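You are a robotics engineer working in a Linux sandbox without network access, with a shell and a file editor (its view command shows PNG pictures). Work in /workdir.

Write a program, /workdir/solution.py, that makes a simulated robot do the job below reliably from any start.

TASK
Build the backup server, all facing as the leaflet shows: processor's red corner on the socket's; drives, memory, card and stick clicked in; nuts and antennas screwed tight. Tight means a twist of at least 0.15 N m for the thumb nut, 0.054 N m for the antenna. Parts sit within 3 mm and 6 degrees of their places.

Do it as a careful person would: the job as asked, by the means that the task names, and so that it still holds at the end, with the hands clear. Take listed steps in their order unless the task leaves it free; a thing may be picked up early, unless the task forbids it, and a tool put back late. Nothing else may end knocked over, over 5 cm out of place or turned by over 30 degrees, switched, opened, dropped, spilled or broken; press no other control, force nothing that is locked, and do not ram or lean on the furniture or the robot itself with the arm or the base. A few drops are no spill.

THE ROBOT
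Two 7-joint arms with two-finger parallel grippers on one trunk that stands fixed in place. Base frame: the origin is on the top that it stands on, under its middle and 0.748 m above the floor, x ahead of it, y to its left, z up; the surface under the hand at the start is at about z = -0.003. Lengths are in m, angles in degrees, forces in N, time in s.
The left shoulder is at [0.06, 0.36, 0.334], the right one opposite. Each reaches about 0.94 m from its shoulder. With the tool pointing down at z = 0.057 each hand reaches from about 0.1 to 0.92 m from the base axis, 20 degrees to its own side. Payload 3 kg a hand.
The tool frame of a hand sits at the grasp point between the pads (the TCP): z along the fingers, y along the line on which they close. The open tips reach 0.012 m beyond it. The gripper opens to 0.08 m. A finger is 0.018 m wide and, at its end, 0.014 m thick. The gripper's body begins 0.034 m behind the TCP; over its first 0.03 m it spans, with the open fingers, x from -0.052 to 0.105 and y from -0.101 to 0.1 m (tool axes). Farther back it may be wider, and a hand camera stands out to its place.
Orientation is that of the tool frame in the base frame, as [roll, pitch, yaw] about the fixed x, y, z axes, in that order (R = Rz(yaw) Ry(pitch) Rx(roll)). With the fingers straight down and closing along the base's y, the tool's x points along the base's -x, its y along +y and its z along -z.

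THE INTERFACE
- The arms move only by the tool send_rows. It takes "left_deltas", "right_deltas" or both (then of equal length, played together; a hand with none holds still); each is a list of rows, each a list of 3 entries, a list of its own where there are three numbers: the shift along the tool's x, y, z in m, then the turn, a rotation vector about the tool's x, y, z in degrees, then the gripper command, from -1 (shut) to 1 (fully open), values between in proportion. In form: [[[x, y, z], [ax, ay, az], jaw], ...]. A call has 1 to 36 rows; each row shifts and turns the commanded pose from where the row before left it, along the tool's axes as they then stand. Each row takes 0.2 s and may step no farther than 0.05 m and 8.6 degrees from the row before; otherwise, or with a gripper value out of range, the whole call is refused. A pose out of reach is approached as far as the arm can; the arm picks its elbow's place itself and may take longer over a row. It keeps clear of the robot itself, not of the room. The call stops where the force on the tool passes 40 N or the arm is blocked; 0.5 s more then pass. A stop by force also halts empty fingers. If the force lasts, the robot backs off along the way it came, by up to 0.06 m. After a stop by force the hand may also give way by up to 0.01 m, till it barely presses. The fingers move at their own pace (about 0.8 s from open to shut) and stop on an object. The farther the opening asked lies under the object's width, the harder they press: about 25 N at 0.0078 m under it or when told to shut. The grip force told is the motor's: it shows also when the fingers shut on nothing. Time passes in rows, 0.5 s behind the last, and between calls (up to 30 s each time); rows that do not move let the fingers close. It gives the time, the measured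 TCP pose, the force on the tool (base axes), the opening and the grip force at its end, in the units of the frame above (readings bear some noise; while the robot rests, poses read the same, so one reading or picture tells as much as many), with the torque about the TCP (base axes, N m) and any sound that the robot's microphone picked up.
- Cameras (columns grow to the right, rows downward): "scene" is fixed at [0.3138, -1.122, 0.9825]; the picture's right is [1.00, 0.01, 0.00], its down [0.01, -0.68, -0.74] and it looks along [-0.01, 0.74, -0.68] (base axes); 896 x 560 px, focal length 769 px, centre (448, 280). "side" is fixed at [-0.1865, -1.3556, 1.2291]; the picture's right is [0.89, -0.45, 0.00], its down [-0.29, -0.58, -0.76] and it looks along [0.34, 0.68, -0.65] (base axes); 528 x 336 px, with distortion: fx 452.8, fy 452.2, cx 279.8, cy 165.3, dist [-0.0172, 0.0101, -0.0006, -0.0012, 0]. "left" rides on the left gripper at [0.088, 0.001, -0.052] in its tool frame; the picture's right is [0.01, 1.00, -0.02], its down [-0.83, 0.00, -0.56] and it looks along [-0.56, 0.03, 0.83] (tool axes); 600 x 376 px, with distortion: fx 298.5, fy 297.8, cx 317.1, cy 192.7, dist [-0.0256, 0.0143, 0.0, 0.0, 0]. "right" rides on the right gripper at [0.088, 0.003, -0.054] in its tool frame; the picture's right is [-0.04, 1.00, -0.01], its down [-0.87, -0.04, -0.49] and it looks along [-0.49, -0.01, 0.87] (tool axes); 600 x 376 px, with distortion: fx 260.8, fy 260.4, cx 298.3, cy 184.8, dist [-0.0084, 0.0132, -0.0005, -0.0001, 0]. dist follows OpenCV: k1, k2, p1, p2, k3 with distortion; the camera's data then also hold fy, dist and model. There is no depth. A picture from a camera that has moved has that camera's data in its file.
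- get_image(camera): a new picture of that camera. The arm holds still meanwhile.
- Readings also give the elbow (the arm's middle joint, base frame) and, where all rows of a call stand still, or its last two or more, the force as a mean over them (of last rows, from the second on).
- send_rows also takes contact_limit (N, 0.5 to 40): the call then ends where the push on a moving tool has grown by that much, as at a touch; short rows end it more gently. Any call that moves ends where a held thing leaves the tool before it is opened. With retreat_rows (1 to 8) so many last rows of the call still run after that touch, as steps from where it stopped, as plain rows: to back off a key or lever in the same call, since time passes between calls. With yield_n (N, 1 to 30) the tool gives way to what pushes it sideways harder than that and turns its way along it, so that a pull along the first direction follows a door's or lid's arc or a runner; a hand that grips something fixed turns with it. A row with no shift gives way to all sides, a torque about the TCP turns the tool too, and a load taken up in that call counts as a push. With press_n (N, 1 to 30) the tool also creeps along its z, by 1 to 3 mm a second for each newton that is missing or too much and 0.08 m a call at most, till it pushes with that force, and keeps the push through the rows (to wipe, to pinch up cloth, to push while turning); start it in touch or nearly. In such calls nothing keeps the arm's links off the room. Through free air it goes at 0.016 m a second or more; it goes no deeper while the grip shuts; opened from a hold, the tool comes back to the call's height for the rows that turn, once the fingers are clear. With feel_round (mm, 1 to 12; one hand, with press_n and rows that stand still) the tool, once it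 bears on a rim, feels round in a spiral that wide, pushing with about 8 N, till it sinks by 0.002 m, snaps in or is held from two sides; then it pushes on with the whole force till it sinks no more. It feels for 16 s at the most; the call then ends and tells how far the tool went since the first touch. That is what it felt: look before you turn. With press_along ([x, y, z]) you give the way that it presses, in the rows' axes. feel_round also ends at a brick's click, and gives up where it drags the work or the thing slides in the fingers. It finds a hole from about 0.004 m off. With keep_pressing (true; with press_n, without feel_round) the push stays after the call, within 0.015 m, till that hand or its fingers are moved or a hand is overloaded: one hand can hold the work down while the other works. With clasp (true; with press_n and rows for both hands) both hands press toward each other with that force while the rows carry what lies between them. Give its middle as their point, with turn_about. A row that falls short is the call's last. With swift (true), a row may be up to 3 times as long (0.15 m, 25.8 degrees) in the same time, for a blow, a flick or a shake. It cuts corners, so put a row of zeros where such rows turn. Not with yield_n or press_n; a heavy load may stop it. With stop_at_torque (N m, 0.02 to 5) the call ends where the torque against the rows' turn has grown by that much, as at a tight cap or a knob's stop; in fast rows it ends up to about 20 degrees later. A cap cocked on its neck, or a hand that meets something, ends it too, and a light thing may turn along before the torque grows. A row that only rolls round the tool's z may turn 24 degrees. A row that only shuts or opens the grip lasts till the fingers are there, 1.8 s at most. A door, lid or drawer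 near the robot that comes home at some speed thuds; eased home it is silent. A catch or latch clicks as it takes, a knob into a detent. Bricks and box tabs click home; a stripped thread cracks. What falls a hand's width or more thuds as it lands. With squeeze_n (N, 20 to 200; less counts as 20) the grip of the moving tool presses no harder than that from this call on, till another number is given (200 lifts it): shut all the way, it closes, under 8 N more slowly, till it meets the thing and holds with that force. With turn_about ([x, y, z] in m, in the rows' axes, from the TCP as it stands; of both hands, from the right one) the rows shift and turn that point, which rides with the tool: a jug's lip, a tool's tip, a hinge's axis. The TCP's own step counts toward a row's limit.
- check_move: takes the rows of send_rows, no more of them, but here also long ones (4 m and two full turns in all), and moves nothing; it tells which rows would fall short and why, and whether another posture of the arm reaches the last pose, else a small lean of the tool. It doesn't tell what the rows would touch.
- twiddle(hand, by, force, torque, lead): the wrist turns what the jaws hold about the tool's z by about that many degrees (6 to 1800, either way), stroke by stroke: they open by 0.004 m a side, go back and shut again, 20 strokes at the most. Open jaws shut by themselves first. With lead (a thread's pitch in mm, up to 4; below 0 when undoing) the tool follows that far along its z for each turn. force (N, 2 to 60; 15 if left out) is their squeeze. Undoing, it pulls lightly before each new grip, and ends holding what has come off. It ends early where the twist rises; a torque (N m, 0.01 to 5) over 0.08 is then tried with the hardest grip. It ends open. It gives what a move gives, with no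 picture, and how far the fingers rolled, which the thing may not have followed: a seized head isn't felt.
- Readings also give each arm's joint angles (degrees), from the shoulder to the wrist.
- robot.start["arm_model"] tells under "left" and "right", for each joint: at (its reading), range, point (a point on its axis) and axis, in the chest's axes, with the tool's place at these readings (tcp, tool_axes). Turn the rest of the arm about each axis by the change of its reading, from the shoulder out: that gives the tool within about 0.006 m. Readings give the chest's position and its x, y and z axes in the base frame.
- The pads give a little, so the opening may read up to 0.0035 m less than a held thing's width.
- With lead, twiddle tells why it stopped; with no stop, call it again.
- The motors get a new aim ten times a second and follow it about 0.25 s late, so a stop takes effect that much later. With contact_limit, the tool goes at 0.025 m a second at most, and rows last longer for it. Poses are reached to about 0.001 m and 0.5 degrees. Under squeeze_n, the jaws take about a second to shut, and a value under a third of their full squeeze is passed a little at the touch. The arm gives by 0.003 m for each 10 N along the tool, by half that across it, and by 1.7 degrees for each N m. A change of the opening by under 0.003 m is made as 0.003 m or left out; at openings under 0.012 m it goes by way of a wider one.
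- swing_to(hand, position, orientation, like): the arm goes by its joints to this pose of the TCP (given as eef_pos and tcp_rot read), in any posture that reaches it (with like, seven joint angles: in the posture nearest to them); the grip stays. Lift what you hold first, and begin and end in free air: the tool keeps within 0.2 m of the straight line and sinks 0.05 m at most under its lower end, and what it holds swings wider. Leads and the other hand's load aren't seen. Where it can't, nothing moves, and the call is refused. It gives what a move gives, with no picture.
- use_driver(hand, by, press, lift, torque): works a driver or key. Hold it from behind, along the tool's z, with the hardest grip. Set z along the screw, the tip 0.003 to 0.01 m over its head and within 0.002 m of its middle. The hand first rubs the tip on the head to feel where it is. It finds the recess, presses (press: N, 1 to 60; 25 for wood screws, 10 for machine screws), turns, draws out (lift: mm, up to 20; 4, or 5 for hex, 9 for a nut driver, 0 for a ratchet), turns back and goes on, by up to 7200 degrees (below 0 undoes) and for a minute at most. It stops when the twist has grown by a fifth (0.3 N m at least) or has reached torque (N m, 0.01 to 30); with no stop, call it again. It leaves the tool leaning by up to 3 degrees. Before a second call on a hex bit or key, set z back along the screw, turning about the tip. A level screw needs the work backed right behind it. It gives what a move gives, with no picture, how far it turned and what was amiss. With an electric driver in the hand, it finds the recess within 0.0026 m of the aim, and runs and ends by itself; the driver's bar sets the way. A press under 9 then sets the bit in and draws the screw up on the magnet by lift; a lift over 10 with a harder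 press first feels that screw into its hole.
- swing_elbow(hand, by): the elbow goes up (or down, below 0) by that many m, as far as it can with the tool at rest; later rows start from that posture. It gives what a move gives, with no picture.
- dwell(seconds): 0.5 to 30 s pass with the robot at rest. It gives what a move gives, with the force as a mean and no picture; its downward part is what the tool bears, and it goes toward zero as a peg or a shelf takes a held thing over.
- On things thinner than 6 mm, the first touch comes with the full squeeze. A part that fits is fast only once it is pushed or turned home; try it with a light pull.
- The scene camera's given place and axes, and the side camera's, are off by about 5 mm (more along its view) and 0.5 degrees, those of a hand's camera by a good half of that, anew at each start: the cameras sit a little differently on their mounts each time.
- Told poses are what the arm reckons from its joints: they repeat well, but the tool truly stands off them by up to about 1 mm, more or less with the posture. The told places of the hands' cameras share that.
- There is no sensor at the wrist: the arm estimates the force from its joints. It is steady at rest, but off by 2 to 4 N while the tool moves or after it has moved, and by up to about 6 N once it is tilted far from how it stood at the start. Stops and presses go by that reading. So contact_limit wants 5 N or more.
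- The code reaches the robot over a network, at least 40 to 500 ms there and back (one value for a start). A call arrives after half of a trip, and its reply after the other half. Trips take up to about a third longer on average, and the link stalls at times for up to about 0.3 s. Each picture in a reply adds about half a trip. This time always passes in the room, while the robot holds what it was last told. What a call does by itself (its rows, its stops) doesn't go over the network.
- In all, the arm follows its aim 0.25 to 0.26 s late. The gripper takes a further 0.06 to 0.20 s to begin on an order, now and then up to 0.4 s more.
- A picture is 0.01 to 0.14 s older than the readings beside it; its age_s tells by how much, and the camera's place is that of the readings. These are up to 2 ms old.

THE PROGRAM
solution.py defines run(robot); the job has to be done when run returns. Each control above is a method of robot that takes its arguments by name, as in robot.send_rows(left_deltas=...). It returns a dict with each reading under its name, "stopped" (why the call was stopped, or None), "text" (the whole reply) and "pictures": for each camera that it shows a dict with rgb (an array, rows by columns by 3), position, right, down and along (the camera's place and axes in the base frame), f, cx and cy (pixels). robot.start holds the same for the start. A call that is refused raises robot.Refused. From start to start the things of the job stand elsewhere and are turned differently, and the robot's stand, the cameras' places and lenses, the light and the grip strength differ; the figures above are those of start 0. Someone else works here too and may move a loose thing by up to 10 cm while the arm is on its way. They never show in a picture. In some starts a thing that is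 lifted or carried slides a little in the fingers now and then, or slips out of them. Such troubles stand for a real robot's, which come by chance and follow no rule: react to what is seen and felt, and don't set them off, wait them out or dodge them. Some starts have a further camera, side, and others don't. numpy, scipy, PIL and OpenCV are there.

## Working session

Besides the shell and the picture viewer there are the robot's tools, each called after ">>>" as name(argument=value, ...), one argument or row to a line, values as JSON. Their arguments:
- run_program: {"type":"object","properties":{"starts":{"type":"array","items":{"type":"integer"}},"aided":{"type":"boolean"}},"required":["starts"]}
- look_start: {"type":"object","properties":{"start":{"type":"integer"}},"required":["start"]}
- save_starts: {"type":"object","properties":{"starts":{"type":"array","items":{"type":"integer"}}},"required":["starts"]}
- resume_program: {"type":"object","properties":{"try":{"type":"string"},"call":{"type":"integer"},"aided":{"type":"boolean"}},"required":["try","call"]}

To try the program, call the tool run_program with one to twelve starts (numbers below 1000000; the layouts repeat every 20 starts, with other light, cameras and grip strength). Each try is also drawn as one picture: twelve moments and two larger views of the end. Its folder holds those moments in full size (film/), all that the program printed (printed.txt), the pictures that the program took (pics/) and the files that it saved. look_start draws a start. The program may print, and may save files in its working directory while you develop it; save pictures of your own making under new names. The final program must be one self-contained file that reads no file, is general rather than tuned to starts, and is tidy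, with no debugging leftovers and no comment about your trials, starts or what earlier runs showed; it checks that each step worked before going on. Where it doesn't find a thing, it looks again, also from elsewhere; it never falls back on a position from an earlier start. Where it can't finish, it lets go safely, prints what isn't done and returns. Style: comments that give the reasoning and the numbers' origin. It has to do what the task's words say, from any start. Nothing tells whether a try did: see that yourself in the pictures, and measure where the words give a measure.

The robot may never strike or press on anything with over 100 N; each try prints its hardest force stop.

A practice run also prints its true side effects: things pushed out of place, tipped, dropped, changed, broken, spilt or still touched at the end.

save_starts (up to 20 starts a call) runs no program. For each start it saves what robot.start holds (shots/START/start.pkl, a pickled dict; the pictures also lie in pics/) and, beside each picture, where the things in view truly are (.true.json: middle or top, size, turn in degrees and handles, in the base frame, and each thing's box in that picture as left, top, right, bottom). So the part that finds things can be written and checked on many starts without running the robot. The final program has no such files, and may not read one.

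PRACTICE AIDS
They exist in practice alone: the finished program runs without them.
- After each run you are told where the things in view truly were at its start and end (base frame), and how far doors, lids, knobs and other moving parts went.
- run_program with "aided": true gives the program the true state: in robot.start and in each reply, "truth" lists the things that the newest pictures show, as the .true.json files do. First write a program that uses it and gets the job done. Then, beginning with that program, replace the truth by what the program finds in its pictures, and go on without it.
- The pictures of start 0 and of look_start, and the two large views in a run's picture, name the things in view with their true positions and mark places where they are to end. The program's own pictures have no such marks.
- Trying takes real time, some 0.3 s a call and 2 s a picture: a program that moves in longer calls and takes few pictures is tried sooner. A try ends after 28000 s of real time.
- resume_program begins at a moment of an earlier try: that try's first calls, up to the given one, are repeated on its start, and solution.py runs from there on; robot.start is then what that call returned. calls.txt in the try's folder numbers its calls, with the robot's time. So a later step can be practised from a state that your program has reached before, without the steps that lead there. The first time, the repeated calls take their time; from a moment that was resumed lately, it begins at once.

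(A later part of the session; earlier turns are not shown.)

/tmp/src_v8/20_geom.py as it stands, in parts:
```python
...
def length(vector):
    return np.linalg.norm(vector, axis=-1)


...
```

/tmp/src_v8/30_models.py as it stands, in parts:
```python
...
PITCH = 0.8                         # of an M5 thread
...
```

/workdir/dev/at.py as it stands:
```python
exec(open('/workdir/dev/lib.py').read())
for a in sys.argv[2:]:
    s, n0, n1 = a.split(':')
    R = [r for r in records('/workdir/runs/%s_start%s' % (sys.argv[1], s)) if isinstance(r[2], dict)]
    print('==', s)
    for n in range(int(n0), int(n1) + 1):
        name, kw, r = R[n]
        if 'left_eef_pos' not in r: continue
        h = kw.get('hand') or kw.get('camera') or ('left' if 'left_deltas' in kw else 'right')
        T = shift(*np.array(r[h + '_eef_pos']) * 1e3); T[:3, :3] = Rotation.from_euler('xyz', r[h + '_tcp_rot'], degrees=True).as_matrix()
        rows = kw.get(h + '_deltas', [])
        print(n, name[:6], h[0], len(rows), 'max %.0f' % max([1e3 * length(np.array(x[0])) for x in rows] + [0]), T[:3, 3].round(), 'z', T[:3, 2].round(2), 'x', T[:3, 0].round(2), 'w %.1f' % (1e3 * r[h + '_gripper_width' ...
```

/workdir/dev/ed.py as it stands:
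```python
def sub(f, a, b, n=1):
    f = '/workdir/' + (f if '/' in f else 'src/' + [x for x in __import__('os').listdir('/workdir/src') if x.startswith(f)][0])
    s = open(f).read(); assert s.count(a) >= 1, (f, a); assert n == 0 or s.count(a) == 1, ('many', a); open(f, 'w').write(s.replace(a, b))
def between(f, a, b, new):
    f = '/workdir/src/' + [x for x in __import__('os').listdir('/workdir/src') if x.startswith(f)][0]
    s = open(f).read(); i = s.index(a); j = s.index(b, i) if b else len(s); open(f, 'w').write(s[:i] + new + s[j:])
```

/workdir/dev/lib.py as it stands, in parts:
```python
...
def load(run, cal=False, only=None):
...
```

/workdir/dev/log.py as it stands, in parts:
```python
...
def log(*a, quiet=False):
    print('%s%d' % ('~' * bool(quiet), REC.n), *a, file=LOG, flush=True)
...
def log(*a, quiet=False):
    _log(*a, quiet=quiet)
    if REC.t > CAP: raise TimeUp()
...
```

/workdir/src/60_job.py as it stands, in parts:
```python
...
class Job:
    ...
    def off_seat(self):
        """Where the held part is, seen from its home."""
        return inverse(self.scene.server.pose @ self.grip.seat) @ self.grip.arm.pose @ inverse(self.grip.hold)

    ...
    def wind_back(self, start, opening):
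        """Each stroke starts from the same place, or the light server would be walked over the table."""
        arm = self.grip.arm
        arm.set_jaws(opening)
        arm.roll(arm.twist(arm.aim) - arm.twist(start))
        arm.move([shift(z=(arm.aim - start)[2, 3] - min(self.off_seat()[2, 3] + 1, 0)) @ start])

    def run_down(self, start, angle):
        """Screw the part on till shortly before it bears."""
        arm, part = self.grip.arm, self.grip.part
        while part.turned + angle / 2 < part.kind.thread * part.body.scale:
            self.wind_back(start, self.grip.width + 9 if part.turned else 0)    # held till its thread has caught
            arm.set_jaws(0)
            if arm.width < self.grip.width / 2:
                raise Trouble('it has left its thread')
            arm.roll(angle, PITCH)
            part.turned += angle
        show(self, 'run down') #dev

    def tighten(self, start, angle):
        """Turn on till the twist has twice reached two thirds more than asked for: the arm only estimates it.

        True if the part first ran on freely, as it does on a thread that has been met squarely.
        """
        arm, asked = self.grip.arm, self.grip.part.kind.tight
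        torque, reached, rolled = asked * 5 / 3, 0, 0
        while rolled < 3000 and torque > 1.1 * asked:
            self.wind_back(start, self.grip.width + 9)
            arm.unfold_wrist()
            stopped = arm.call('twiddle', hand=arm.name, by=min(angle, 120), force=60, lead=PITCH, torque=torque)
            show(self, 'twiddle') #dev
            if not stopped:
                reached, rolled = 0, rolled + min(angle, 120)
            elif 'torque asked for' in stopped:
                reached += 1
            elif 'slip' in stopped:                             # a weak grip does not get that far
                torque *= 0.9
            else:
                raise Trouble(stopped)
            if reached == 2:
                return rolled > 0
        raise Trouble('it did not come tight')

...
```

```bash
cd /workdir && cat src/50_arm.py | sed -n 60,258p; grep -n "NUT\|ANTENNA\|MODULE" src/30_models.py
```

```text
    @property
    def joints(self):
        return self.reply[self.name + '_joint angles']

    def call(self, control, **arguments):
        """Use a control. Gives the reason if it was stopped."""
        try:
            self.reply = getattr(self.robot, control)(**arguments)
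        except self.robot.Refused as refusal:
            raise Trouble(str(refusal)) from refusal
        self.heard += str(self.reply.get('heard') or '')
        if control != 'send_rows' or self.reply['stopped']:
            self.aim, self.trust = self.pose, 0
        if self.reply['stopped'] and 'asked' not in self.reply['stopped'] or self.reply.get('heard') and 'snap' not in self.reply['heard']: log('  STOP', str(self.reply['stopped'])[:110], self.reply.get('heard'), self.pose[:3, 3].round()) #dev
        return self.reply['stopped']

    def correct_aim(self):
        """Rows start from the commanded pose, which is not told; a free hand stands at it.

        The joints move in least steps, so one reading is some 0.3 mm off, and several are averaged.
        """
        off = inverse(self.aim) @ self.pose
        self.trust = 1 if (apart(self.aim, self.pose) > (2.5, 1.2)).any() else min(self.trust + 1, 4)
        self.aim = self.aim @ shift(*off[:3, 3] / self.trust) @ turn(*rotvec(off) / self.trust)

    def rows(self, poses, start):
        """One row for each pose, rounded as the robot rounds them so that no error adds up."""
        rows = []
        for pose in poses:
            step = inverse(start) @ pose
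            move, roll = step[:3, 3].round(1), rotvec(step).round(1)
            rows.append([(move / 1000).tolist(), roll.tolist(), 2 * self.opening / WIDEST - 1])
            start = start @ shift(*move) @ turn(*roll)
        return rows, start

    def follow(self, poses, step=ROW_SHIFT, free=True, **options):
        """Go through the poses on straight lines. Gives the reason if the arm was stopped."""
        while poses:
            poses = [pose for a, b in zip([self.aim] + poses, poses) for pose in line(a, b, step)]
            (rows, aim), poses = self.rows(poses[:ROWS_A_CALL], self.aim), poses[ROWS_A_CALL:]
            stopped = self.call('send_rows', **{self.name + '_deltas': rows}, **options)
            if stopped:
                return stopped
            self.aim = aim
            if free:
                self.correct_aim()
            if poses and (apart(self.aim, aim) > (6, 2.5)).any():
                return 'the hand fell short'
        return None

    def move(self, poses, step=ROW_SHIFT):
        """Go through free air, and make sure of the arrival."""
        for way in (poses, poses[-1:]):
            stopped = self.follow(way, step)
            off = apart(self.pose, poses[-1]).max()
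            if stopped or off > 15:
                break
            if off < 2.5:
                return
        raise Trouble(stopped or 'the hand fell short')

    def rise(self, height):
        """Go straight up; leaning outwards and at last by the joints, if the arm is in its own way."""
        above = shift(z=height) @ self.aim
        for pose in (above, self.eased(above)):
            self.follow([pose], 6)
            if apart(self.pose, pose).max() < 15:
                return
        self.swing(pose, self.joints)

    def roll(self, angle, lead=0.0):
        """Turn about the tool's z, and follow a thread of that lead."""
        stopped = self.follow([self.aim @ shift(z=lead * part / 360) @ turn(z=part) for part in (angle / 2, angle)],
                              free=False)
        if stopped:
            raise Trouble(stopped)

    def feel_to(self, pose, step, limit):
        """Go straight towards the pose till the push has grown by the limit (N). True at a touch."""
        way = unit((pose - self.aim)[:3, 3])
        stopped = self.follow([pose], step, free=False, contact_limit=limit)
        if stopped and 'the force on the tool' not in stopped:      # a hard touch may pass 40 N for a moment
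            raise Trouble(stopped)
        if stopped and 'as was asked' in stopped:                   # the commanded pose stays on the line
            self.aim, self.trust = shift(*way * (way @ (self.pose - pose)[:3, 3])) @ pose, 1
        return bool(stopped)

    def lean_on(self, pose):
        """Aim at a pose beyond a touch: the arm gives like a spring."""
        stopped = self.follow([pose, pose], 2, free=False)
        if stopped:
            raise Trouble(stopped)

    def posture(self, pose, shoulder=None):
        """Joint angles to aim at: the elbow up, where it has most room, or else the shoulder at that bearing."""
        bearing = float(np.degrees(self.polar(pose)[0]))
        shoulder = bearing if shoulder is None else shoulder
        return [-self.side * shoulder, -20, -self.side * (bearing - shoulder), 140, 0, 60,
                float(TWIST_MIDDLE + self.side * self.twist(pose))]

    def swing(self, pose, like=None):
        """Go there by the joints. False, with nothing moved, if the robot finds no way."""
        angles = Rotation.from_matrix(pose[:3, :3]).as_euler('xyz', degrees=True)
        try:
            self.call('swing_to', hand=self.name, position=(pose[:3, 3] / 1000).tolist(), orientation=angles.tolist(),
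                      like=list(like or self.posture(pose)))
        except Trouble:
            log('  NO SWING', np.round(self.joints)) #dev
            return False
        return True

    def unfold_wrist(self):
        """With the hand folded close to the forearm, twiddle jerks by some mm; a lower elbow opens the wrist."""
        if self.joints[5] < 20:
            self.call('swing_elbow', hand=self.name, by=-0.035)
            log('  elbow', np.round(self.joints), quiet=True) #dev

    def set_jaws(self, opening):
        self.opening = min(opening, WIDEST)
        self.follow([self.aim], free=False)

    def polar(self, pose):
        """A pose as bearing and distance from the shoulder, height, unwrapped heading and lean."""
        place, wrist = pose[:3, 3] - self.shoulder, self.wrist(pose)
        middle = np.degrees(np.arctan2(wrist[1], wrist[0])) + self.side * TWIST_MIDDLE
        heading = middle + wrap(heading_of(pose) - middle)
        lean = rotvec(pose @ inverse(tool_pose(place, heading)))
        return np.r_[np.arctan2(place[1], place[0]), length(place[:2]), pose[2, 3], heading, lean]

    def wrist(self, pose):
        return (pose[:3, 3] - WRIST_BEHIND_TCP * pose[:3, 2] - self.shoulder)[:2]

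    def twist(self, pose):
        """About how far the last joint is from the middle of its range."""
        return wrap(heading_of(pose) - np.degrees(np.arctan2(*self.wrist(pose)[::-1])) - self.side * TWIST_MIDDLE)

    def stretch(self, pose):
        """The distance from the shoulder to the forearm's end, which is cranked off the tool's axis."""
        x, y, z = apply(inverse(pose), self.shoulder)
        return np.hypot(np.hypot(x, y) - WRIST_CRANK, z + WRIST_BEHIND_TCP)

    def strain(self, pose):
        """The level shift that would bring the wrist into easy reach, and clear of the other arm."""
        own = self.wrist(pose)
        other = own + (0, 2 * self.shoulder[1])
        return (unit(own) * (max(NEAREST - length(own), 0) - max(self.stretch(pose) - EASY_STRETCH, 0))
                + unit(other) * max(OTHER_SHOULDER - length(other), 0))

    def effort(self, pose):
        """A cost that grows towards the limits of elbow and last joint."""
        if self.stretch(pose) > FULL_STRETCH:
            return np.inf
        distance, twist = length(self.wrist(pose)), abs(self.twist(pose))
        return (2 * length(self.strain(pose)) + 3 * max(0, 285 - distance)
                + 0.02 * distance + 0.03 * twist + 2 * max(0, twist - 130))

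    def eased(self, pose, part=1.0):
        """The pose with the tool leant about the TCP so that the wrist is in easy reach."""
        strain = self.strain(pose)
        lean = part * np.degrees(np.arcsin(min(length(strain) / WRIST_BEHIND_TCP, 0.7)))
        return nudged(pose, np.r_[0, 0, 0, lean * np.cross(UP, np.r_[unit(strain), 0])], pose[:3, 3])

    def route(self, start, end, height=0.0):
        """Up to that height at least, round the shoulder (turning as the last joint allows), and down."""
        a, b = self.polar(start), self.polar(end)
        corners = [a, *(np.r_[over[:2], max(over[2], height), over[3:]] for over in (a, b)), b]
        poses = []
        for one, other in zip(corners, corners[1:]):
            change = other - one
            way = length([change[0] * max(a[1], b[1]), change[1], change[2]])
            count = int(np.ceil(max(way / ROW_SHIFT, length(change[3:]) / ROW_TURN) * 1.02 - 1e-3))
            for bearing, distance, z, heading, *lean in np.linspace(one, other, count + 1)[1:]:
                place = np.r_[self.shoulder[:2] + distance * np.array([np.cos(bearing), np.sin(bearing)]), z]
                away = min(length(place - pose[:3, 3]) for pose in (start, end))
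                poses.append(self.eased(shift(*place) @ turn(*lean) @ tool_pose((0, 0, 0), heading), min(away / 60, 1)))
        return poses or [end]

    def reaches(self, poses):
        """Whether the arm can go through the poses from where it is."""
        picked = [poses[i] for i in sorted(set(np.linspace(len(poses) - 1, 0, ROWS_A_CALL).round().astype(int)))]
        try:
            reply = self.robot.check_move(**{self.name + '_deltas': self.rows(picked, self.aim)[0]})
        except self.robot.Refused:
            return False
        return 'fall short' not in reply['text']

    def hand(self, pose, opening):
        return [Body(PALM, pose), Body(CAMERA, pose @ self.mount.pose)] + fingers(pose, opening)

    def look(self):
        return View(self.robot.get_image(camera=self.name)['pictures'][self.name], self.mount, self.pose, self.width)

    def viewpoint(self, target, distance, heading, slant):
        """The tool's pose whose camera looks at the target, `slant` degrees off straight down."""
        camera = self.mount.pose
        pose = tool_pose((0, 0, 0), heading, slant - np.degrees(np.arctan2(-camera[0, 2], camera[2, 2])))
        return shift(*target - apply(pose @ camera, [0, 0, distance])) @ pose

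114:NUT = Kind(
118:ANTENNA = Kind(
131:LEAFLET_ORDER = [PROCESSOR, MEMORY, CARD, CELL, HEAT_SINK, FAN, NUT, ANTENNA, STICK, DRIVE]
132:PLAINEST_FIRST = [FAN, HEAT_SINK, MEMORY, DRIVE, CARD, STICK, ANTENNA, PROCESSOR, NUT, CELL]
```

```bash
cd /workdir && cat dev/seq.py dev/nuts.py dev/l.sh; cat dev/case.py; cat /tmp/c.py
```

```text
exec(open('/workdir/dev/lib.py').read())
run, n0, n1, ref = sys.argv[1], *map(int, sys.argv[2:5]); only = len(sys.argv) > 5
R = [r for r in records('/workdir/runs/' + run) if isinstance(r[2], dict)]
P = pickle.load(open('/workdir/runs/%s/cal.pk' % run, 'rb'))[0]
h = 'left' if 'left_deltas' in R[ref][1] else 'right'; p0 = np.array(R[ref][2][h + '_eef_pos']) * 1e3
for n in range(n0, n1 + 1):
    name, kw, r = R[n]
    if 'left_eef_pos' in r and name != 'get_image' and (not only or 'contact_limit' in kw):
        print('%d %s F%s w%.1f %s;' % (n, ((np.array(r[h + '_eef_pos']) * 1e3 - p0) @ P[:3, :3]).round(1), np.round(r[h + '_force'] @ P[:3, :3]).astype(int), r[h + '_gripper_width'] * 1e3, r.get('heard') or ''), end=' ')
print(R[ref][2][h + '_tcp_rot'], np.round(R[ref][2][h + '_joint angles']))
import glob, re, collections, numpy as np, sys
out = collections.defaultdict(list)
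for f in sorted(glob.glob('/workdir/runs/0[234]*/log.txt')):
    if int(f.split('/')[-2][:3]) < int(sys.argv[1]): continue
    kind = None; ent = None
    for l in open(f, errors='replace'):
        l = l.replace('np.float64', '')
        m = re.match(r'~?(\d+) == ([a-z ]+?) (\[|None)', l)
        if m: kind = m.group(2).split()[-1]; ent = None
        if ' entered ' in l and 'not' not in l: ent = l
        m = re.match(r'~?(\d+) +pushed.*\(\((\S+)\), \S+\) \[', l)
        if m and ent and kind in ('nut', 'antenna'): out[kind].append((float(m.group(2)), f.split('/')[-2].replace('_start', ':') + ':' + m.group(1), re.sub(' +', ' ', ent[ent.index('entered') + 8:].strip())))
for k, v in out.items():
    v.sort(); print(k, len(v), np.percentile([x[0] for x in v], [0, 3, 10, 50, 80, 90]))
    for x in v[-(12 if k == 'nut' else 4):]: print('  ', *x)
#!/bin/bash
# RUN a b [width]
sed 's/np.float64//g;s/array//g;s/  */ /g;s/\[ /[/g;s/ \]/]/g' /workdir/runs/$1/log.txt | awk -v a=$2 -v b=$3 '{n=$1; sub("~","",n)} n+0>=a && n+0<=b' | grep -v "^~.* \(server\|option\|twiddle\)" | cut -c1-${4:-150}
exec(open('/workdir/dev/lib.py').read())
def cases(run):
    f = open('/workdir/runs/%s/cases.pk' % run, 'rb'); out = []
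    while True:
        try: out.append(pickle.load(f))
        except Exception: break
    return out
def scene_of(run, case, firsts=True):
    d = '/workdir/runs/' + run
    views, mounts, _ = load(d, True, set(case['pics']) | set(case['first_pics']))
    W = pickle.load(open(d + '/cal.pk', 'rb'))[3]
    for h in W: mounts[h].white = W[h]
    by = {v.n: v for v in views}
    st = records(d)[0][2]
    sc = Scene([1000 * (np.array(st['chest position']) + st['arm_model'][h]['point'][0]) for h in ('left', 'right')])
    sc.first_server = load.server; S = load.server.scale; sc.server = load.server.at(case['server']); sc.table = load.server.pose[2, 3]
    sc.fixed.append(Body(LEAFLET, case['fixed']))
    fv = [by[n] for n in case['first_pics']]
    sc.first_views = fv
    sc.ground = find_ground([v for v in fv][:18], sc.first_server)
    if len(case['parts']) < len(sc.parts): sc.parts = [p for p in sc.parts if p.kind is not PROCESSOR]
    for p, (first, body, seat, last, home) in zip(sc.parts, case['parts']):
        B = lambda P: None if P is None else Body(p.kind.shape, P, S)
        p.first, p.body, p.seat, p.last_seen, p.home = B(first), B(body), seat, last, home
        if p.first and p.kind not in (HEAT_SINK, FAN, NUT) and lean_of(p.first.pose) < 20: sc.holders.append(holder_of(p.first))
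    if firsts:
        now = [(p.body, p.seat) for p in sc.parts]; srv = sc.server
        for p in sc.parts: p.body = p.first
        sc.server = sc.first_server
        sc.first_backdrops = [sc.backdrop(v) for v in fv]
        sc.server = srv
        for p, (b, s) in zip(sc.parts, now): p.body = b
    return sc, sc.parts[case['part']], [by[n] for n in case['pics']]
def mosaic(views, z, area=WORK_AREA, step=2):
    g = level(area, z, step); tot = 0; cnt = 0; L = []
    for v in views:
        at = v.index(v.pixels(g)); ok = v.valid[at]
        L.append(np.where(ok[..., None], v.rgb[at], np.nan))
    import warnings; warnings.simplefilter('ignore')
    return np.nan_to_num(np.nanmedian(L, axis=0))
def truth_of(sc, part, views):
    out = []
    for v in views:
        for t in v.truth or []:
            c = np.array(t['centre']) * 1e3 if 'centre' in t else None
            if t['name'] == part.kind.name and all(length(p.body.middle - c) > 8 for p in sc.parts if p.kind is part.kind and p.body) and all(length(c - o[0]) > 5 for o in out): out.append((c, t['tilt'], t['yaw']))
    return out

def case_at(run, n): return [c for c in cases(run) if c['n'] == n][0]
def news_img(b):
    im = np.dstack([(b.news * 127 + 128).clip(0, 255)] * 3).astype(np.uint8); im[~b.known] = (90, 0, 0)
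    return cv2.resize(im, None, fx=2, fy=2, interpolation=cv2.INTER_NEAREST)
def crop_at(im, v, p, size=50, sc=3):
    return cv2.resize(cv2.getRectSubPix(im, (size, size), tuple(np.clip(v.pixels(p), 0, [599, 375]))), None, fx=sc, fy=sc, interpolation=cv2.INTER_CUBIC)[::-1, ::-1]
exec(open('/workdir/dev/case.py').read())
def one(a):
    s, n = a.split(':'); run = '038_start' + s; c = case_at(run, int(n)); sc, part, views = scene_of(run, c)
    t = time.time(); found = sorted(sc.search_anew(part, views, c['area']), key=lambda p: -p[1]); T = truth_of(sc, part, views)
    B = [sc.backdrop(v).compared(sc.first_backdrops) for v in views]
    txt = '%s %s %.0fs truth %s\n' % (a, part.kind.name, time.time() - t, [(x[0].round(), x[1]) for x in T])
    for b, m in found[:2]: txt += '   %.2f %s %s lean %d nov %.2f\n' % (m, np.array(b.note), b.middle.round(), lean_of(b.pose), novelty(part.kind, b, B, 0))
    print(txt, end='', flush=True)
    ims = []
    for p in [found[0][0].middle, T[0][0] if T else found[1][0].middle]:
        vs = sorted(B, key=lambda b: length(b.view.eye - p) + 1e3 * (not b.view.sees(p[None])[0]))[:2]
        for b in vs: ims += [crop_at((255 * (b.view.rgb[:, :, ::-1] / 255) ** .6).astype(np.uint8), b.view, p), crop_at(news_img(b), b.view, p)]
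    return ims
sheet('a', sum(pmap(one, sys.argv[1:]), []), 8)
```

```bash
cd /workdir; sed -n 108,130p src/30_models.py; bash dev/l.sh 039_start172 440 560; python3 dev/seq.py 039_start172 450 462 452
```

```text
FAN = Kind(
    'cooling fan', Shape([block(0, 0, 88, 50, 0, 12), *(mark(ring(x, 0, size, 0, 12 if x else 24), at=face)
                                                        for x, size in ((0, 44.4), (0, 18), (-36, 7), (36, 7))
                                                        for face in (shift(z=12), *UPSIDE_DOWN))], 3),
    'black', (1,), [SOCKET], yaw=0, period=180, rim=80, floor=56.5, tips=2, headings=180,
    underside=('black', lattice((-4, 0, 4), 0, 12.2), lattice((-3, 0, 3), (-5.5, 5.5), 12.2)))      # a strut over its hub
NUT = Kind(
    'thumb nut', Shape([rod(0, 0, 22, 22, 4, 16), rod(0, 0, 12, 12, 0, 4, 'sb'), mark(ring(0, 0, 5.5, 16, 12))]),
    'yellow', (2,), STUDS, yaw=0, period=30, rim=80, floor=68.5, tips=5,
    headings=30, fallen=FLAT + UPSIDE_DOWN, thread=2100, tight=0.15)
ANTENNA = Kind(
    'antenna', Shape([rod(0, 0, 12, 8, 14, 100, 'ts'), rod(0, 0, 12, 12, 0, 14, 'sb')], 4),
    'black', (8, 60), POSTS, yaw=0, period=30, rim=39, floor=30.3, tips=78,
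    headings=30, thread=760, tight=0.054)
STICK = Kind(
    'boot stick', Shape([block(0, 0, 17.2, 7.4, 13, 51.5), block(0, 0, 12, 4.5, 0, 13, 'sb')]),
    'yellow', (4,), [STICK_SLOT], yaw=0, period=180, rim=32, floor=21, tips=38,
    headings=90, fallen=FLAT + ON_EDGE, mouth=3.8, clicks=True, ends=(45, 6.5))
DRIVE = Kind(
    'hard drive', Shape([block(0, 0, 70, 9.5, 0, 100), mark(oblong(0, 68, 58, 48, 4.8), at=FRONT)], 3),
    'steel', (1,), BAYS, yaw=90, period=360, rim=56, floor=20.5, tips=80,
    headings=90, fallen=FLAT + ON_EDGE, clicks=True, ends=(64, 36),
    front=(lattice((-22, 0, 22), -5.1, (55, 80, 87)), lattice((-25, 0, 25), 0, 100.3)))
451 SERVER AGAIN [325.2 99.5 -0.8 0. 0. 17.9] [(0.67), (0.67)]
~454 entered 1 [0.1 -0.4 -3.4]
457 pushed 3 ((8.2), 2) ((8.3), 5) ((8.1), 8) [-2.4 3.1] [-0.4 -0.3 8.1 -0. -0. 0.2] 
~459 stroke 90 180 7
519 run down [0.9 0.2 2.3] 
523 TROUBLE the hand fell short
532 seated [0.9 -0.1 8.1] 6.4 0.68 true [1. -0.2 7.9] y0 t7
532 == thumb nut [220. 26. 86.] 855s
547 width 20.6 24.5 29.7 [1.6 0.8 0.7]
550 pushed 3 ((7.4), 2) ((7.6), 4) ((7.3), 6) [-1.7 0.8] [0.5 0.2 7.3 0. 0.1 -0.] 
~552 stroke 90 180 -5
552 run down [0.5 0.3 7.4] 
450 [224.2  -1.9 172.2] F[ 0  0 -1] w21.8 ; 452 [0. 0. 0.] F[-1  2  0] w21.8 ; 453 [ 0.1 -0.   0.2] F[-1  3  0] w21.8 ; 454 [  1.1   0.2 -20.7] F[-1  3  5] w21.8 ; 455 [  1.1  -0.1 -21. ] F[-1  1  2] w21.6 ; 456 [  1.2  -0.2 -20.9] F[-2  2  5] w21.6 ; 457 [  1.2  -0.3 -21.1] F[-1  4  8] w21.6 ; 458 [  1.2  -0.2 -21. ] F[-1  0  5] w21.6 ; 460 [  1.2  -0.1 -20.9] F[-1  0  5] w21.6 ; 461 [  1.    0.5 -20.8] F[1 3 5] w21.6 ; 462 [  1.1   0.5 -20.8] F[1 2 5] w21.6 ; [179.9, 0.0, 78.1] [ 33.  -3.  33. 162.   4.  21. -40.]
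```

```bash
cd /workdir && python3 dev/nuts.py 30
```

```text
nut 53 [3.4   3.712 4.22  4.8   5.62  6.18 ]
   5.5 039:174:412 1 [-0.1 -0.3 -5.4]
   5.7 039:179:464 1 [ 0.2 -0.3 -4.3]
   5.9 035:127:1294 1 [-0.2 -0.1 -4.3]
   5.9 035:130:912 1 [-0.3 -0.4 -4.3]
   6.1 033:89:556 1 [ 0.3 0.1 -4.5]
   6.1 039:168:384 1 [-0. 0.2 -4.5]
   6.2 038:143:1123 1 [ 0.1 0.1 -4.3]
   6.5 038:147:1627 1 [-0.3 0.1 -5.5]
   6.7 039:168:476 1 [-0.1 0.2 -3.9]
   8.0 039:161:524 1 [ 0.2 0.1 -3.8]
   8.1 039:172:457 1 [ 0.1 -0.4 -3.4]
   9.1 039:169:543 1 [ 0.4 -0.6 -2.6]
antenna 48 [-5.     0.361  2.34   3.2    3.66   3.83 ]
   3.9 039:176:658 1 [ 0.4 -0.4 -4.4]
   4.1 035:133:710 1 [-0.1 0.3 -4.8]
   4.2 033:91:1039 1 [ 0.2 0.4 -4. ]
   4.9 033:89:755 1 [-0.1 0.1 -4.1]
```

```bash
cd /workdir && cat dev/trk.py; for s in 172:380:540 169:400:620 161:440:600; do IFS=: read r a b <<< $s; echo "== $r"; python3 dev/trk.py 039_start$r $a $b fan 2>&1 | cut -c1-120 | tail -12; done
```

```text
import sys,pickle,numpy as np
run,a,b=sys.argv[1],int(sys.argv[2]),int(sys.argv[3]); names=sys.argv[4:]
f=open('/workdir/runs/%s/rec.pk'%run,'rb'); n=-1; last=None
while n<b:
    try: name,kw,r=pickle.load(f)
    except EOFError: break
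    if not isinstance(r,dict): continue
    n+=1
    if n<a or not r.get('truth'): continue
    S=[t for t in r['truth'] if t['name']=='backup server']
    if not S: continue
    S=S[0]; c,s=np.cos(np.radians(S['yaw'])),np.sin(np.radians(S['yaw'])); out=[]
    for t in r['truth']:
        d=(np.array(t['centre'])-S['centre'])*1e3
        if any(x in t['name'] for x in names) and np.hypot(*d[:2])<150: out.append('%s %d %d %d t%d'%(t['name'][-3:],c*d[0]+s*d[1],c*d[1]-s*d[0],round(d[2]),t['tilt']))
    key=[o.split()[3:] for o in out]
    if out and key!=last: print(n,S['yaw'],' | '.join(out)); last=key
== 172
380 18.0 fan -85 -36 23 t0
406 18.0 fan -85 -36 23 t1
410 18.0 fan -86 -36 25 t4
411 18.0 fan -85 -36 26 t7
511 18.0 fan -85 -36 26 t6
515 18.0 fan -85 -37 25 t6
516 18.0 fan -85 -37 26 t6
519 18.0 fan -85 -37 25 t5
521 18.0 fan -85 -37 26 t7
522 18.0 fan -85 -37 26 t6
523 18.0 fan -85 -37 25 t6
526 18.0 fan -85 -37 26 t7
== 169
400 13.0 fan -84 -37 23 t0
500 13.0 fan -85 -36 23 t1
501 13.0 fan -85 -36 23 t0
505 13.0 fan -85 -36 23 t1
506 13.0 fan -86 -36 25 t5
510 13.0 fan -85 -36 26 t8
599 13.0 fan -85 -36 26 t7
600 13.0 fan -85 -36 26 t8
== 161
440 92.0 fan -86 -37 22 t0
492 92.0 fan -85 -37 24 t4
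497 92.0 fan -85 -36 24 t5
498 92.0 fan -85 -36 25 t6
521 92.0 fan -85 -36 25 t7
590 92.0 fan -86 -36 25 t6
592 92.0 fan -86 -36 25 t7
594 92.0 fan -86 -36 25 t6
596 92.0 fan -86 -36 25 t7
```

```bash
cd /workdir && for r in 160 161 163 166 168 169 171 172 174 176 177 179; do echo "== $r $(grep -a -m1 ' server \[' runs/039_start$r/log.txt | sed 's/.*\] \(0\.[0-9]\{3\}\|1\.[0-9]\{3\}\).*leaflet.*/\1/')"; sed 's/np.float64//g;s/  */ /g' runs/039_start$r/log.txt | awk '/== thumb nut/{c++} /== .*antenna/{exit} c>=1 && c<=3' | grep -a "pushed\|run down" | head -6 | sed 's/.*pushed.*((\([-0-9.]*\)), [-0-9]*) \[.*/pushed \1/;s/.*run down/down/' | tr '\n' ';'; echo; done
```

```text
== 160 1.022
pushed 4.4;down [ 0. -1. -0.5] ;pushed 4.6;down [0.2 0.8 0.4] ;pushed 0.2;down [-0.6 0.5 0.2] ;
== 161 1.030
pushed 4.4;down [-0.2 0.5 -0.1] ;pushed 8.0;down [0.5 0.1 3.1] ;
== 163 0.963
pushed 4.9;down [-0.7 -0.1 0.1] ;pushed 5.2;down [-0.4 0.6 -0.2] ;pushed 0.3;down [0.2 0.2 0.3] ;
== 166 1.029
pushed 4.8;down [ 0.4 0.4 -0. ] ;pushed 4.8;down [ 0.7 0.5 -0.4] ;pushed 0.0;down [0.2 0.1 0. ] ;
== 168 1.045
pushed 6.1;down [-0.6 1. 0.7] ;pushed 6.7;down [ 0.6 -0.5 1.5] ;
== 169 1.035
pushed 4.3;pushed 1.0;down [ 0.3 0.6 -0.6] ;pushed 9.1;down [ 0.5 -0.4 5.3] ;
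== 171 0.935
pushed 4.7;down [ 0.4 0.7 -0.4] ;pushed 5.3;down [0. 1.6 0.3] ;pushed 0.0;down [0.1 0.1 0. ] ;
== 172 1.033
pushed 4.4;down [-0.2 0.7 -0.9] ;pushed 8.1;down [0.9 0.2 2.3] ;pushed 7.3;down [0.5 0.3 7.4] ;
== 174 0.961
pushed 5.5;down [ 0.2 -0.5 0.9] ;pushed 5.1;down [-0.1 -0.1 0.5] ;pushed 1.1;down [0.4 0. 1.1] ;
== 176 0.956
pushed 4.7;down [ 0.2 0.8 -0. ] ;pushed 4.8;down [ 0.2 -0. 0. ] ;pushed 0.1;down [ 0.2 -0.1 0.1] ;
== 177 0.956
pushed 5.0;down [-1.9 0.8 -0.1] ;pushed 4.6;down [ 0.5 1.3 -0.6] ;pushed 0.2;down [-0.1 0.2 0.2] ;
== 179 0.979
pushed 5.7;down [ 0.7 -0.5 0.9] ;pushed 5.2;down [-0.4 0.3 -0.2] ;
```

```bash
cd /workdir && cat > /tmp/n.py <<'E'
import sys,pickle,numpy as np,re,glob
for d in sorted(glob.glob('/workdir/runs/039_*'))+sorted(glob.glob('/workdir/runs/038_*')):
    L=[l for l in open(d+'/log.txt',errors='replace') if re.match(r'~?\d+ == ',l)]
    ns=[(int(l.split()[0].strip('~')),'nut' in l) for l in L]
    seg=[(a,b) for (a,isn),(b,_) in zip(ns,ns[1:]) if isn]
    if not seg: continue
    sc=pickle.load(open(d+'/cal.pk','rb'))[1]
    f=open(d+'/rec.pk','rb'); n=-1; T=[0]*len(seg); W=[0]*len(seg); first=[None]*len(seg); tl=0
    while n<seg[-1][1]:
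        try: name,kw,r=pickle.load(f)
        except EOFError: break
        if not isinstance(r,dict): continue
        n+=1
        for i,(a,b) in enumerate(seg):
            if a<=n<b:
                rows=kw.get('left_deltas') or kw.get('right_deltas')
                if name=='send_rows' and rows[0][2]==-1 and all(abs(x[0][0])+abs(x[0][1])<1e-3 and abs(x[0][2])<1e-3 for x in rows): T[i]+=sum(x[1][2] for x in rows)
                if name=='twiddle': W[i]+=1
                for t in r.get('truth') or []:
                    if 'fan' in t['name']:
                        tl=t['tilt']
                        if tl>=2 and first[i] is None: first[i]=(round(T[i]),W[i],tl)
    print(d[-12:],round(sc,3) if np.isscalar(sc) else '',[(round(t),w,x) for t,w,x in zip(T,W,first)][:4],'end tilt',tl)
E
python3 /tmp/n.py
```

```text
039_start160 1.023 [(2059, 0, (2059, 0, 2)), (2066, 2, (0, 0, 5)), (0, 2, None)] end tilt 0
039_start161 1.03 [(0, 0, None), (2078, 0, (1898, 0, 4)), (2082, 25, (0, 0, 6)), (0, 0, (0, 0, 7))] end tilt 4
039_start163 0.963 [(1886, 0, None), (1997, 12, (1997, 10, 2)), (0, 4, (0, 0, 2))] end tilt 1
039_start166 1.029 [(2071, 0, None), (2068, 3, None), (0, 3, None)] end tilt 0
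039_start168 1.045 [(0, 0, None), (2081, 0, None), (2080, 8, None), (0, 4, None)] end tilt 1
039_start169 1.036 [(1534, 0, None), (720, 0, (360, 0, 5)), (2024, 1, (0, 0, 8)), (0, 15, (0, 0, 8))] end tilt 3
039_start171 0.936 [(1890, 0, None), (2001, 14, (2001, 10, 2)), (0, 5, (0, 0, 2))] end tilt 1
039_start172 1.034 [(2067, 0, (1887, 0, 4)), (2077, 0, (0, 0, 7)), (0, 16, (0, 0, 7)), (0, 18, (0, 0, 7))] end tilt 3
039_start174 0.962 [(1887, 0, None), (1889, 8, None), (0, 3, None)] end tilt 1
039_start176 0.957 [(1903, 0, None), (1986, 4, None), (0, 3, None)] end tilt 0
039_start177 0.956 [(1889, 0, None), (1895, 5, None), (0, 4, None)] end tilt 0
039_start179 0.979 [(1903, 0, None), (0, 0, None), (1902, 7, None), (0, 3, None)] end tilt 1
038_start143 0.965 [(0, 0, (0, 0, 180)), (0, 0, (0, 0, 180)), (0, 0, (0, 0, 180)), (0, 0, (0, 0, 180))] end tilt 180
038_start144 0.93 [(0, 0, None), (0, 0, None), (0, 0, None)] end tilt 0
038_start147 1.044 [(0, 0, (0, 0, 175)), (0, 0, (0, 0, 175)), (0, 0, (0, 0, 175)), (0, 0, (0, 0, 175))] end tilt 175
038_start151 0.936 [(0, 0, None)] end tilt 1
038_start155 0.975 [(0, 0, None), (0, 0, None), (0, 0, None), (0, 0, None)] end tilt 0
038_start158 0.973 [(0, 0, (0, 0, 180)), (0, 0, (0, 0, 180)), (0, 0, (0, 0, 180)), (0, 0, (0, 0, 180))] end tilt 180
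```

```bash
cd /workdir && bash dev/l.sh 039_start169 415 512 | head -20; python3 dev/seq.py 039_start169 452 468 452; python3 dev/at.py 039 169:464:467 | cut -c1-200
```

```text
~416 entered 1 [-0.1 0.4 -4.2]
417 STOP stopped in row 4 (left hand): the force on the tool passed its limit at 46 N (the readings are from after the None [221. 10. 86.]
419 pushed 3 ((4.3), 1) ((4.3), 6) ((4.3), 11) [-2.5 5.3] [-0.6 -0.4 4.3 0.2 0. -0.1] 
~421 stroke 90 180 3
466 STOP stopped in row 8 (left hand): the force on the tool passed its limit at 56 N (the readings are from after the None [219. 11. 82.]
466 TROUBLE stopped in row 8 (left hand): the force on the tool passed its limit at 56 N (th
~475 seated [-0. 0.1 0.9] 0.1 0.66 true [-0.3 -0. 0.6] y0 t0
475 == thumb nut [220. 11. 74.] 758s
~477 untwist 120 [-46. 18. 105. 157. -34. 33. -98.] [65. -25. 0. 151. 0. 54. -122.]
~492 width 21.8 23.5 28.2 [2.5 1.4 1.7]
~493 pushed 1 ((1.0), 10) [-0.3 -1.5] [-0.1 0.1 1. 0.1 -0. 0.1] 
~495 stroke 90 180 -9
452 [0. 0. 0.] F[0 0 0] w29.6 ; 453 [ 2.  -1.5 -0.1] F[-1 -1 -2] w29.6 ; 454 [ 2.1 -1.6 -0.1] F[-1 -1 -2] w29.6 ; 455 [ 2.1 -1.4 -0.2] F[ 0  0 -2] w20.6 ; 456 [-0.1  0.2 -0.3] F[-7 10  2] w20.6 ; 457 [-0.1  0.2 -0.3] F[ 0  1 -2] w29.6 ; 458 [ 1.5 -1.7 -0.6] F[ 0  0 -1] w29.6 ; 459 [ 1.6 -1.8 -0.6] F[ 0  0 -1] w29.6 ; 460 [ 2.  -1.2 -0.8] F[ 2  2 -1] w20.6 ; 461 [-0.2  0.5 -1.2] F[-6  6  2] w20.6 ; 462 [-0.2  0.5 -1.2] F[-1  0  0] w29.6 ; 463 [ 1.8 -1.2 -0.9] F[ 1 -1  0] w29.6 ; 464 [ 2.  -1.3 -1. ] F[ 0 -1 -1] w29.6 ; 465 [ 2. -1. -1.] F[ 1  0 -1] w20.6 ; 466 [-0.2 -0.1 -1.1] F[ 0  1 -1] w20.4 ; 467 [-0.2 -0.1 -1.1] F[0 1 1] w20.4 ; 468 [-0.2 -0.1 -1.1] F[1 0 0] w26.4 ; [-179.5, -0.2, -20.7] [  -7.   18.   63.  156.  -46.   23. -102.]
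== 169
464 send_r l 1 max 0 [221.  10.  83.] z [ 0.  0. -1.] x [-0.94  0.35  0.  ] w 29.6 [ 1. -1. -1.] [ 31   8  31 158 -15  16  56]  
465 send_r l 1 max 0 [221.  10.  83.] z [ 0.  0. -1.] x [-0.94  0.35  0.  ] w 20.6 [ 1.  1. -1.] [ 31   8  31 158 -15  16  56]  
466 send_r l 8 max 0 [219.  11.  82.] z [ 0.  0. -1.] x [ 0.97 -0.23  0.  ] w 20.4 [-0.  1. -1.] [ -4  16  60 156 -42  21 -97] stopped in row 8 ; the commanded pose is now the measured one
467 send_r l 1 max 0 [219.  11.  82.] z [ 0.  0. -1.] x [ 0.97 -0.22  0.  ] w 20.4 [-0.  1.  0.] [ -4  16  60 156 -42  21 -97]  
```

```bash
cd /workdir && grep -n "thread\|turned" src/*.py | grep -v "^src/60" | cut -c1-200; sed -n 1,45p src/48_scene.py
```

```text
src/20_geom.py:38:    """The pose shifted by step[:3] and turned by step[3:6] round a point, in the outer axes."""
src/20_geom.py:180:        """The body turned round its middle."""
src/30_models.py:18:PITCH = 0.8                         # of an M5 thread
src/30_models.py:77:    thread: float = 0.0     # the degrees by which a screwed part runs down freely, at least
src/30_models.py:117:    headings=30, fallen=FLAT + UPSIDE_DOWN, thread=2100, tight=0.15)
src/30_models.py:121:    headings=30, thread=760, tight=0.054)
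src/45_find.py:24:def turned_pattern(pattern, yaw):
src/45_find.py:47:            match = cv2.matchTemplate(green, turned_pattern(under & ~over, yaw), cv2.TM_CCOEFF_NORMED)
src/45_find.py:95:    """Likely places of the body (shifted level and turned about the vertical), with their contrast.
src/45_find.py:113:                match[i, j] += cv2.filter2D(agreed, -1, turned_pattern(inner / inner.sum() - side / side.sum(), yaw))
src/45_find.py:191:    """The body turned so that it faces as the pictures show it. Only what has fallen can be the other way up."""
src/45_find.py:193:    turned = min(ways_up, key=lambda turned: reversal_shown(kind, turned[0], views, others))
src/45_find.py:194:    if kind.front: faced.note = [round(float(front_shown(kind, one, views, others)), 2) for one in turned] #dev
src/45_find.py:195:    return max(turned, key=lambda one: front_shown(kind, one, views, others)) if kind.front else turned[0]
src/48_scene.py:14:        self.turned = 0             # how far it has been screwed on
src/50_arm.py:132:        """Turn about the tool's z, and follow a thread of that lead."""

# ---------------------------------------------------------------------------------------------
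# What is known of the things on the table
# ---------------------------------------------------------------------------------------------

class Part:
    def __init__(self, kind):
        self.kind = kind
        self.body = None            # None while it is not found
        self.first = None           # its body in the first pictures
        self.last_seen = None       # its place when it was lost
        self.seat = None            # its pose on the server, once it has entered its seat
        self.home = False
        self.turned = 0             # how far it has been screwed on
        self.passed_over = 0        # how often no hand got at it
        self.missed = []            # where the fingertips were when a grasp failed
        self.dragged = []           # the places that it has been drawn towards
        self.refuted = []           # the places where a closer look or a grasp did not find it

    @property
    def was_lost(self):
        return self.last_seen is not None

    def sits_at(self, place):
        return self.seat is not None and length(self.seat[:2, 3] / self.body.scale - place) < 8

    def lose(self):
        self.last_seen, self.body, self.seat = self.body.middle, None, None

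    def refute(self):
        self.refuted.append(self.body.middle)
        self.lose()

    def odds(self, place):
        """0 to 1: how far a place is to be believed. Few things bounce or roll farther than 100 mm."""
        near = np.interp(length((place - self.last_seen)[:2]), (80, 220), (1, 0.8)) if self.was_lost else 1
        return near * 0.8 ** sum(length(place - other) < 12 for other in self.refuted)


class Scene:
    def __init__(self, shoulders):
        self.server = self.first_server = self.ground = None
        self.table = -np.inf        # its height
        self.fixed = [Body(TRUNK, np.eye(4))] + [Body(COLUMN, shift(*shoulder)) for shoulder in shoulders]
        self.other_hand = []        # while it holds out a part
```

```bash
cd /workdir && cat > /tmp/e.py <<'E'
exec(open('/workdir/dev/ed.py').read())
sub('30', "    thread: float = 0.0     # the degrees by which a screwed part runs down freely, at least", "    thread: tuple = (0, 0)  # the least and the most degrees by which a screwed part is run down")
sub('30', "thread=2100,", "thread=(1440, 2160),")
sub('30', "thread=760,", "thread=(720, 720),")
sub('48', "        self.turned = 0             # how far it has been screwed on\n", "        self.turned = 0             # how far it has been screwed on\n        self.thread = 0             # and how far it runs freely\n")
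between('60', "    def run_down(self", "            self.wind_back(start, self.grip.width + 9 if", '''    def run_down(self, start, angle):
        """Screw the part on till it is 1 mm short of bearing. The height at which it rests tells the thread's length."""
        arm, part = self.grip.arm, self.grip.part
        if not part.turned:
            part.thread = np.clip((self.off_seat()[2, 3] - 1) / PITCH * 360, *part.kind.thread)
        while part.turned + angle / 2 < part.thread:
''')
sub('60', '''        True if the part first ran on freely, as it does on a thread that has been met squarely.
''', '''        True if the part first ran on freely and got down, as it does on a thread that has been met squarely.
''')
sub('60', "                return rolled > 0\n", "                return rolled > 0 and self.off_seat()[2, 3] < 2\n")
E
python3 /tmp/e.py; bash dev/l.sh 039_start179 95 260 | cut -c1-170 | head -50; grep -ah "twiddle" runs/039_start1{60,63,66,68,71,74,77,79}/log.txt | sed 's/.*\[//;s/\].*//' | awk '{print $3}' | sort -n | awk '{a[NR]=$1} END{print a[1],a[int(NR/2)],a[int(NR*.9)],a[NR]}'
```

```text
100 server [312.4 -112.6 -4.7 -0. 0. -68.] 0.9791397973189717 19 leaflet [567.7 -101.6 -0.4 0. 0. 0.4]
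~100 found cooling fan 0.75 1 (([0.57, 0.75]), ([474. , 279.4, 3.6, 0. , 0. , 92.4]), '[-0.4 -0. -0.5] y0 t0')
~100 found heat sink 0.77 1 (([0.4 , 0.77]), ([385.9, 275.7, 3.9, 0. , 0. , 92.4]), '[-0.7 -0. -0.6] y0 t0')
~100 found memory module 0.62 1 (([0.69, 0.62]), ([291.6, 260.9, 3.8, 0. , 0. , 92.8]), '[-0.9 -0.3 -0.5] y0 t0')
~100 found memory module 0.59 1 (([0.66, 0.59]), ([246.4, 267.9, 3.5, 0. , 0. , 99.4]), '[-0.8 0.5 -0.2] y0 t0')
~100 found hard drive 0.68 1 (([0.53, 0.68]), ([264.8, -355.4, 3.6, 0. , 0. , 85.]), '[-0.6 -0.2 -0.6] y0 t0')
~100 found hard drive 0.62 1 (([0.8 , 0.62]), ([381.8, -345.3, 3.7, 0. , 0. , 92.3]), '[0.3 -0.2 -0.7] y0 t0')
~100 found hard drive 0.6 1 (([0.83, 0.6]), ([333. , -347.2, 3.9, 0. , 0. , 92.3]), '[0.2 -0. -0.8] y0 t0')
~100 found hard drive 0.55 1 (([0.78, 0.55]), ([430.6, -343.3, 3.2, 0. , 0. , 92.4]), '[0.3 -0.4 -0.2] y0 t0')
~100 found network card 0.52 0 (([0.61, 0.52]), ([292.8, -471.2, 3.3, 0. , 0. , -87.7]), '[-0.2 0.4 0.2] y0 t1')
~100 found boot stick 0.55 1 (([1.04, 0.55]), ([363.3, -449.7, 3.4, 0. , 0. , 84.7]), '[-0.4 0.2 0.4] y-2 t0')
~100 found antenna 0.72 1 (([0.68, 0.72]), ([519.4, -329. , 3.6, 0. , 0. , -0.7]), '[-0.4 -0. -0.6] y0 t0')
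~100 found antenna 0.62 1 (([0.68, 0.62]), ([507.7, -437.8, 3. , 0. , 0. , 0.8]), '[12.8 108.7 0.] y0 t0')
~100 found processor 0.61 1 (([0.46, 0.61]), ([324.4, 142.4, 12.5, 0. , 0. , 5.6]), '[-0.4 -0.3 -0.1] y-1 t0')
~100 found thumb nut 0.66 1 (([0.57, 0.66]), ([497.9, 118.9, 3.6, 0. , 0. , 95.]), '[-0.9 -0.1 -0.5] y0 t0')
100 found thumb nut 0.43 0 (([0.56, 0.48]), ([555.7, 147.8, 5.7, 65.8, -74.4, -74.4]), '[0.2 -0.7 3.9] y0 t90')
~100 found coin cell 0.64 1 (([0.47, 0.64]), ([243.2, 174.5, 3.6, 0. , 0. , 79.8]), '[-0.6 0.1 -0.4] y0 t0')
100 == processor [324. 142. 15.] 124s
~108 located 2 [-0.5 0.1 -0. 0. 0. -0.4] 0.75 0.27 0 [0.1 -0.4 -0.] y0 t0 [0.71, -0.49, -0.5, -0.47]
~111 pre 0.78 [0.1 -0.4 -0.] y0 t0
~113 width 35.5 36.5 23.8 [-2.1 0. 0.3]
~120 entered 1 [0.3 0.1 -2.5]
~123 pushed 3 ((0.0), 1) ((0.0), 4) ((0.0), 7) [-1.9 1.7] [0.1 0.1 0. 0.1 -0.1 -0.2] 
~132 seated [-0.2 -0.1 0.3] 0.4 0.67 true [-0.2 0.8 0.2] y0 t0
132 == memory module [246. 268. 19.] 204s
~134 untwist 50 [-56. -7. 124. 151. 16. 21. -95.] [81. -11. -17. 150. -5. 35. -79.]
~146 located 2 [-0. -0.1 -0. 0. -0. -0.1] 0.77 0.27 0 [-0.8 0.6 -0.2] y0 t0 
~149 pre 0.76 [-0.8 0.6 -0.2] y0 t0
~151 width 66.4 66.5 23.9 [-3.3 0.9 -0.3]
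~154 untwist 120 [29. 60. 52. 97. -51. 54. -89.] [71. 21. 2. 94. 4. 67. -118.]
~156 held 0.74 0.76 [-0.4 0.4 0. 1.8 -0. -0.1] [0.5 0.2 -0.8] y0 t0
~158 held 0.76 0.79 [-0. 0.5 -0.4 2.1 0. -0.1] [0.6 0. -0.9] y0 t0
184 not entered [-0. 0.1 -1.1] [0.1 0.1 -1.1] [0.2 -0. -0.8] [0.3 0.8 0.2] [-0.1 -1.2 -1.4] y0 t1
~186 held 0.74 0.79 [-0.5 0. -0.7 2.9 0.4 -0.] [-0. -0.8 -1.3] y0 t1
188 held 0.52 0.8 [-0.2 -1. -0.9 3. 0.3 0.] [0.1 -2.1 -1.6] y0 t1
~192 entered 2 [0.3 -0.4 -1.2] [0.1 -0.3 -1.3]
~203 pushed 11 ((4.2), 17) ((3.5), 20) ((0.6), 17) [-2.5 -5.] [0.1 0. 0.6 0. -0.1 -0.1] snap
206 == memory module [292. 261. 19.] 338s
~214 located 2 [-0.1 0.2 -0.3 0. 0. -0.1] 0.73 0.27 0 [-0.8 -0.5 -0.2] y0 t0 
~217 pre 0.79 [-0.8 -0.5 -0.2] y0 t0
~219 width 66.4 66.5 24.3 [-1.3 -0.9 -0.6]
~222 held 0.75 0.78 [-0.2 0.2 0.2 2.1 -0. 0.2] [0.2 -0.8 -0.4] y0 t0
~224 held 0.74 0.75 [-0.2 0.3 0.2 1.6 0. 0.1] [0.5 -0.6 -0.1] y0 t0
248 entered 12 [0.2 -0.1 -1.] [0.1 -0. -1.2] [0.9 1.4 -0.9]
-1.5 0.3 1.4 2.
```

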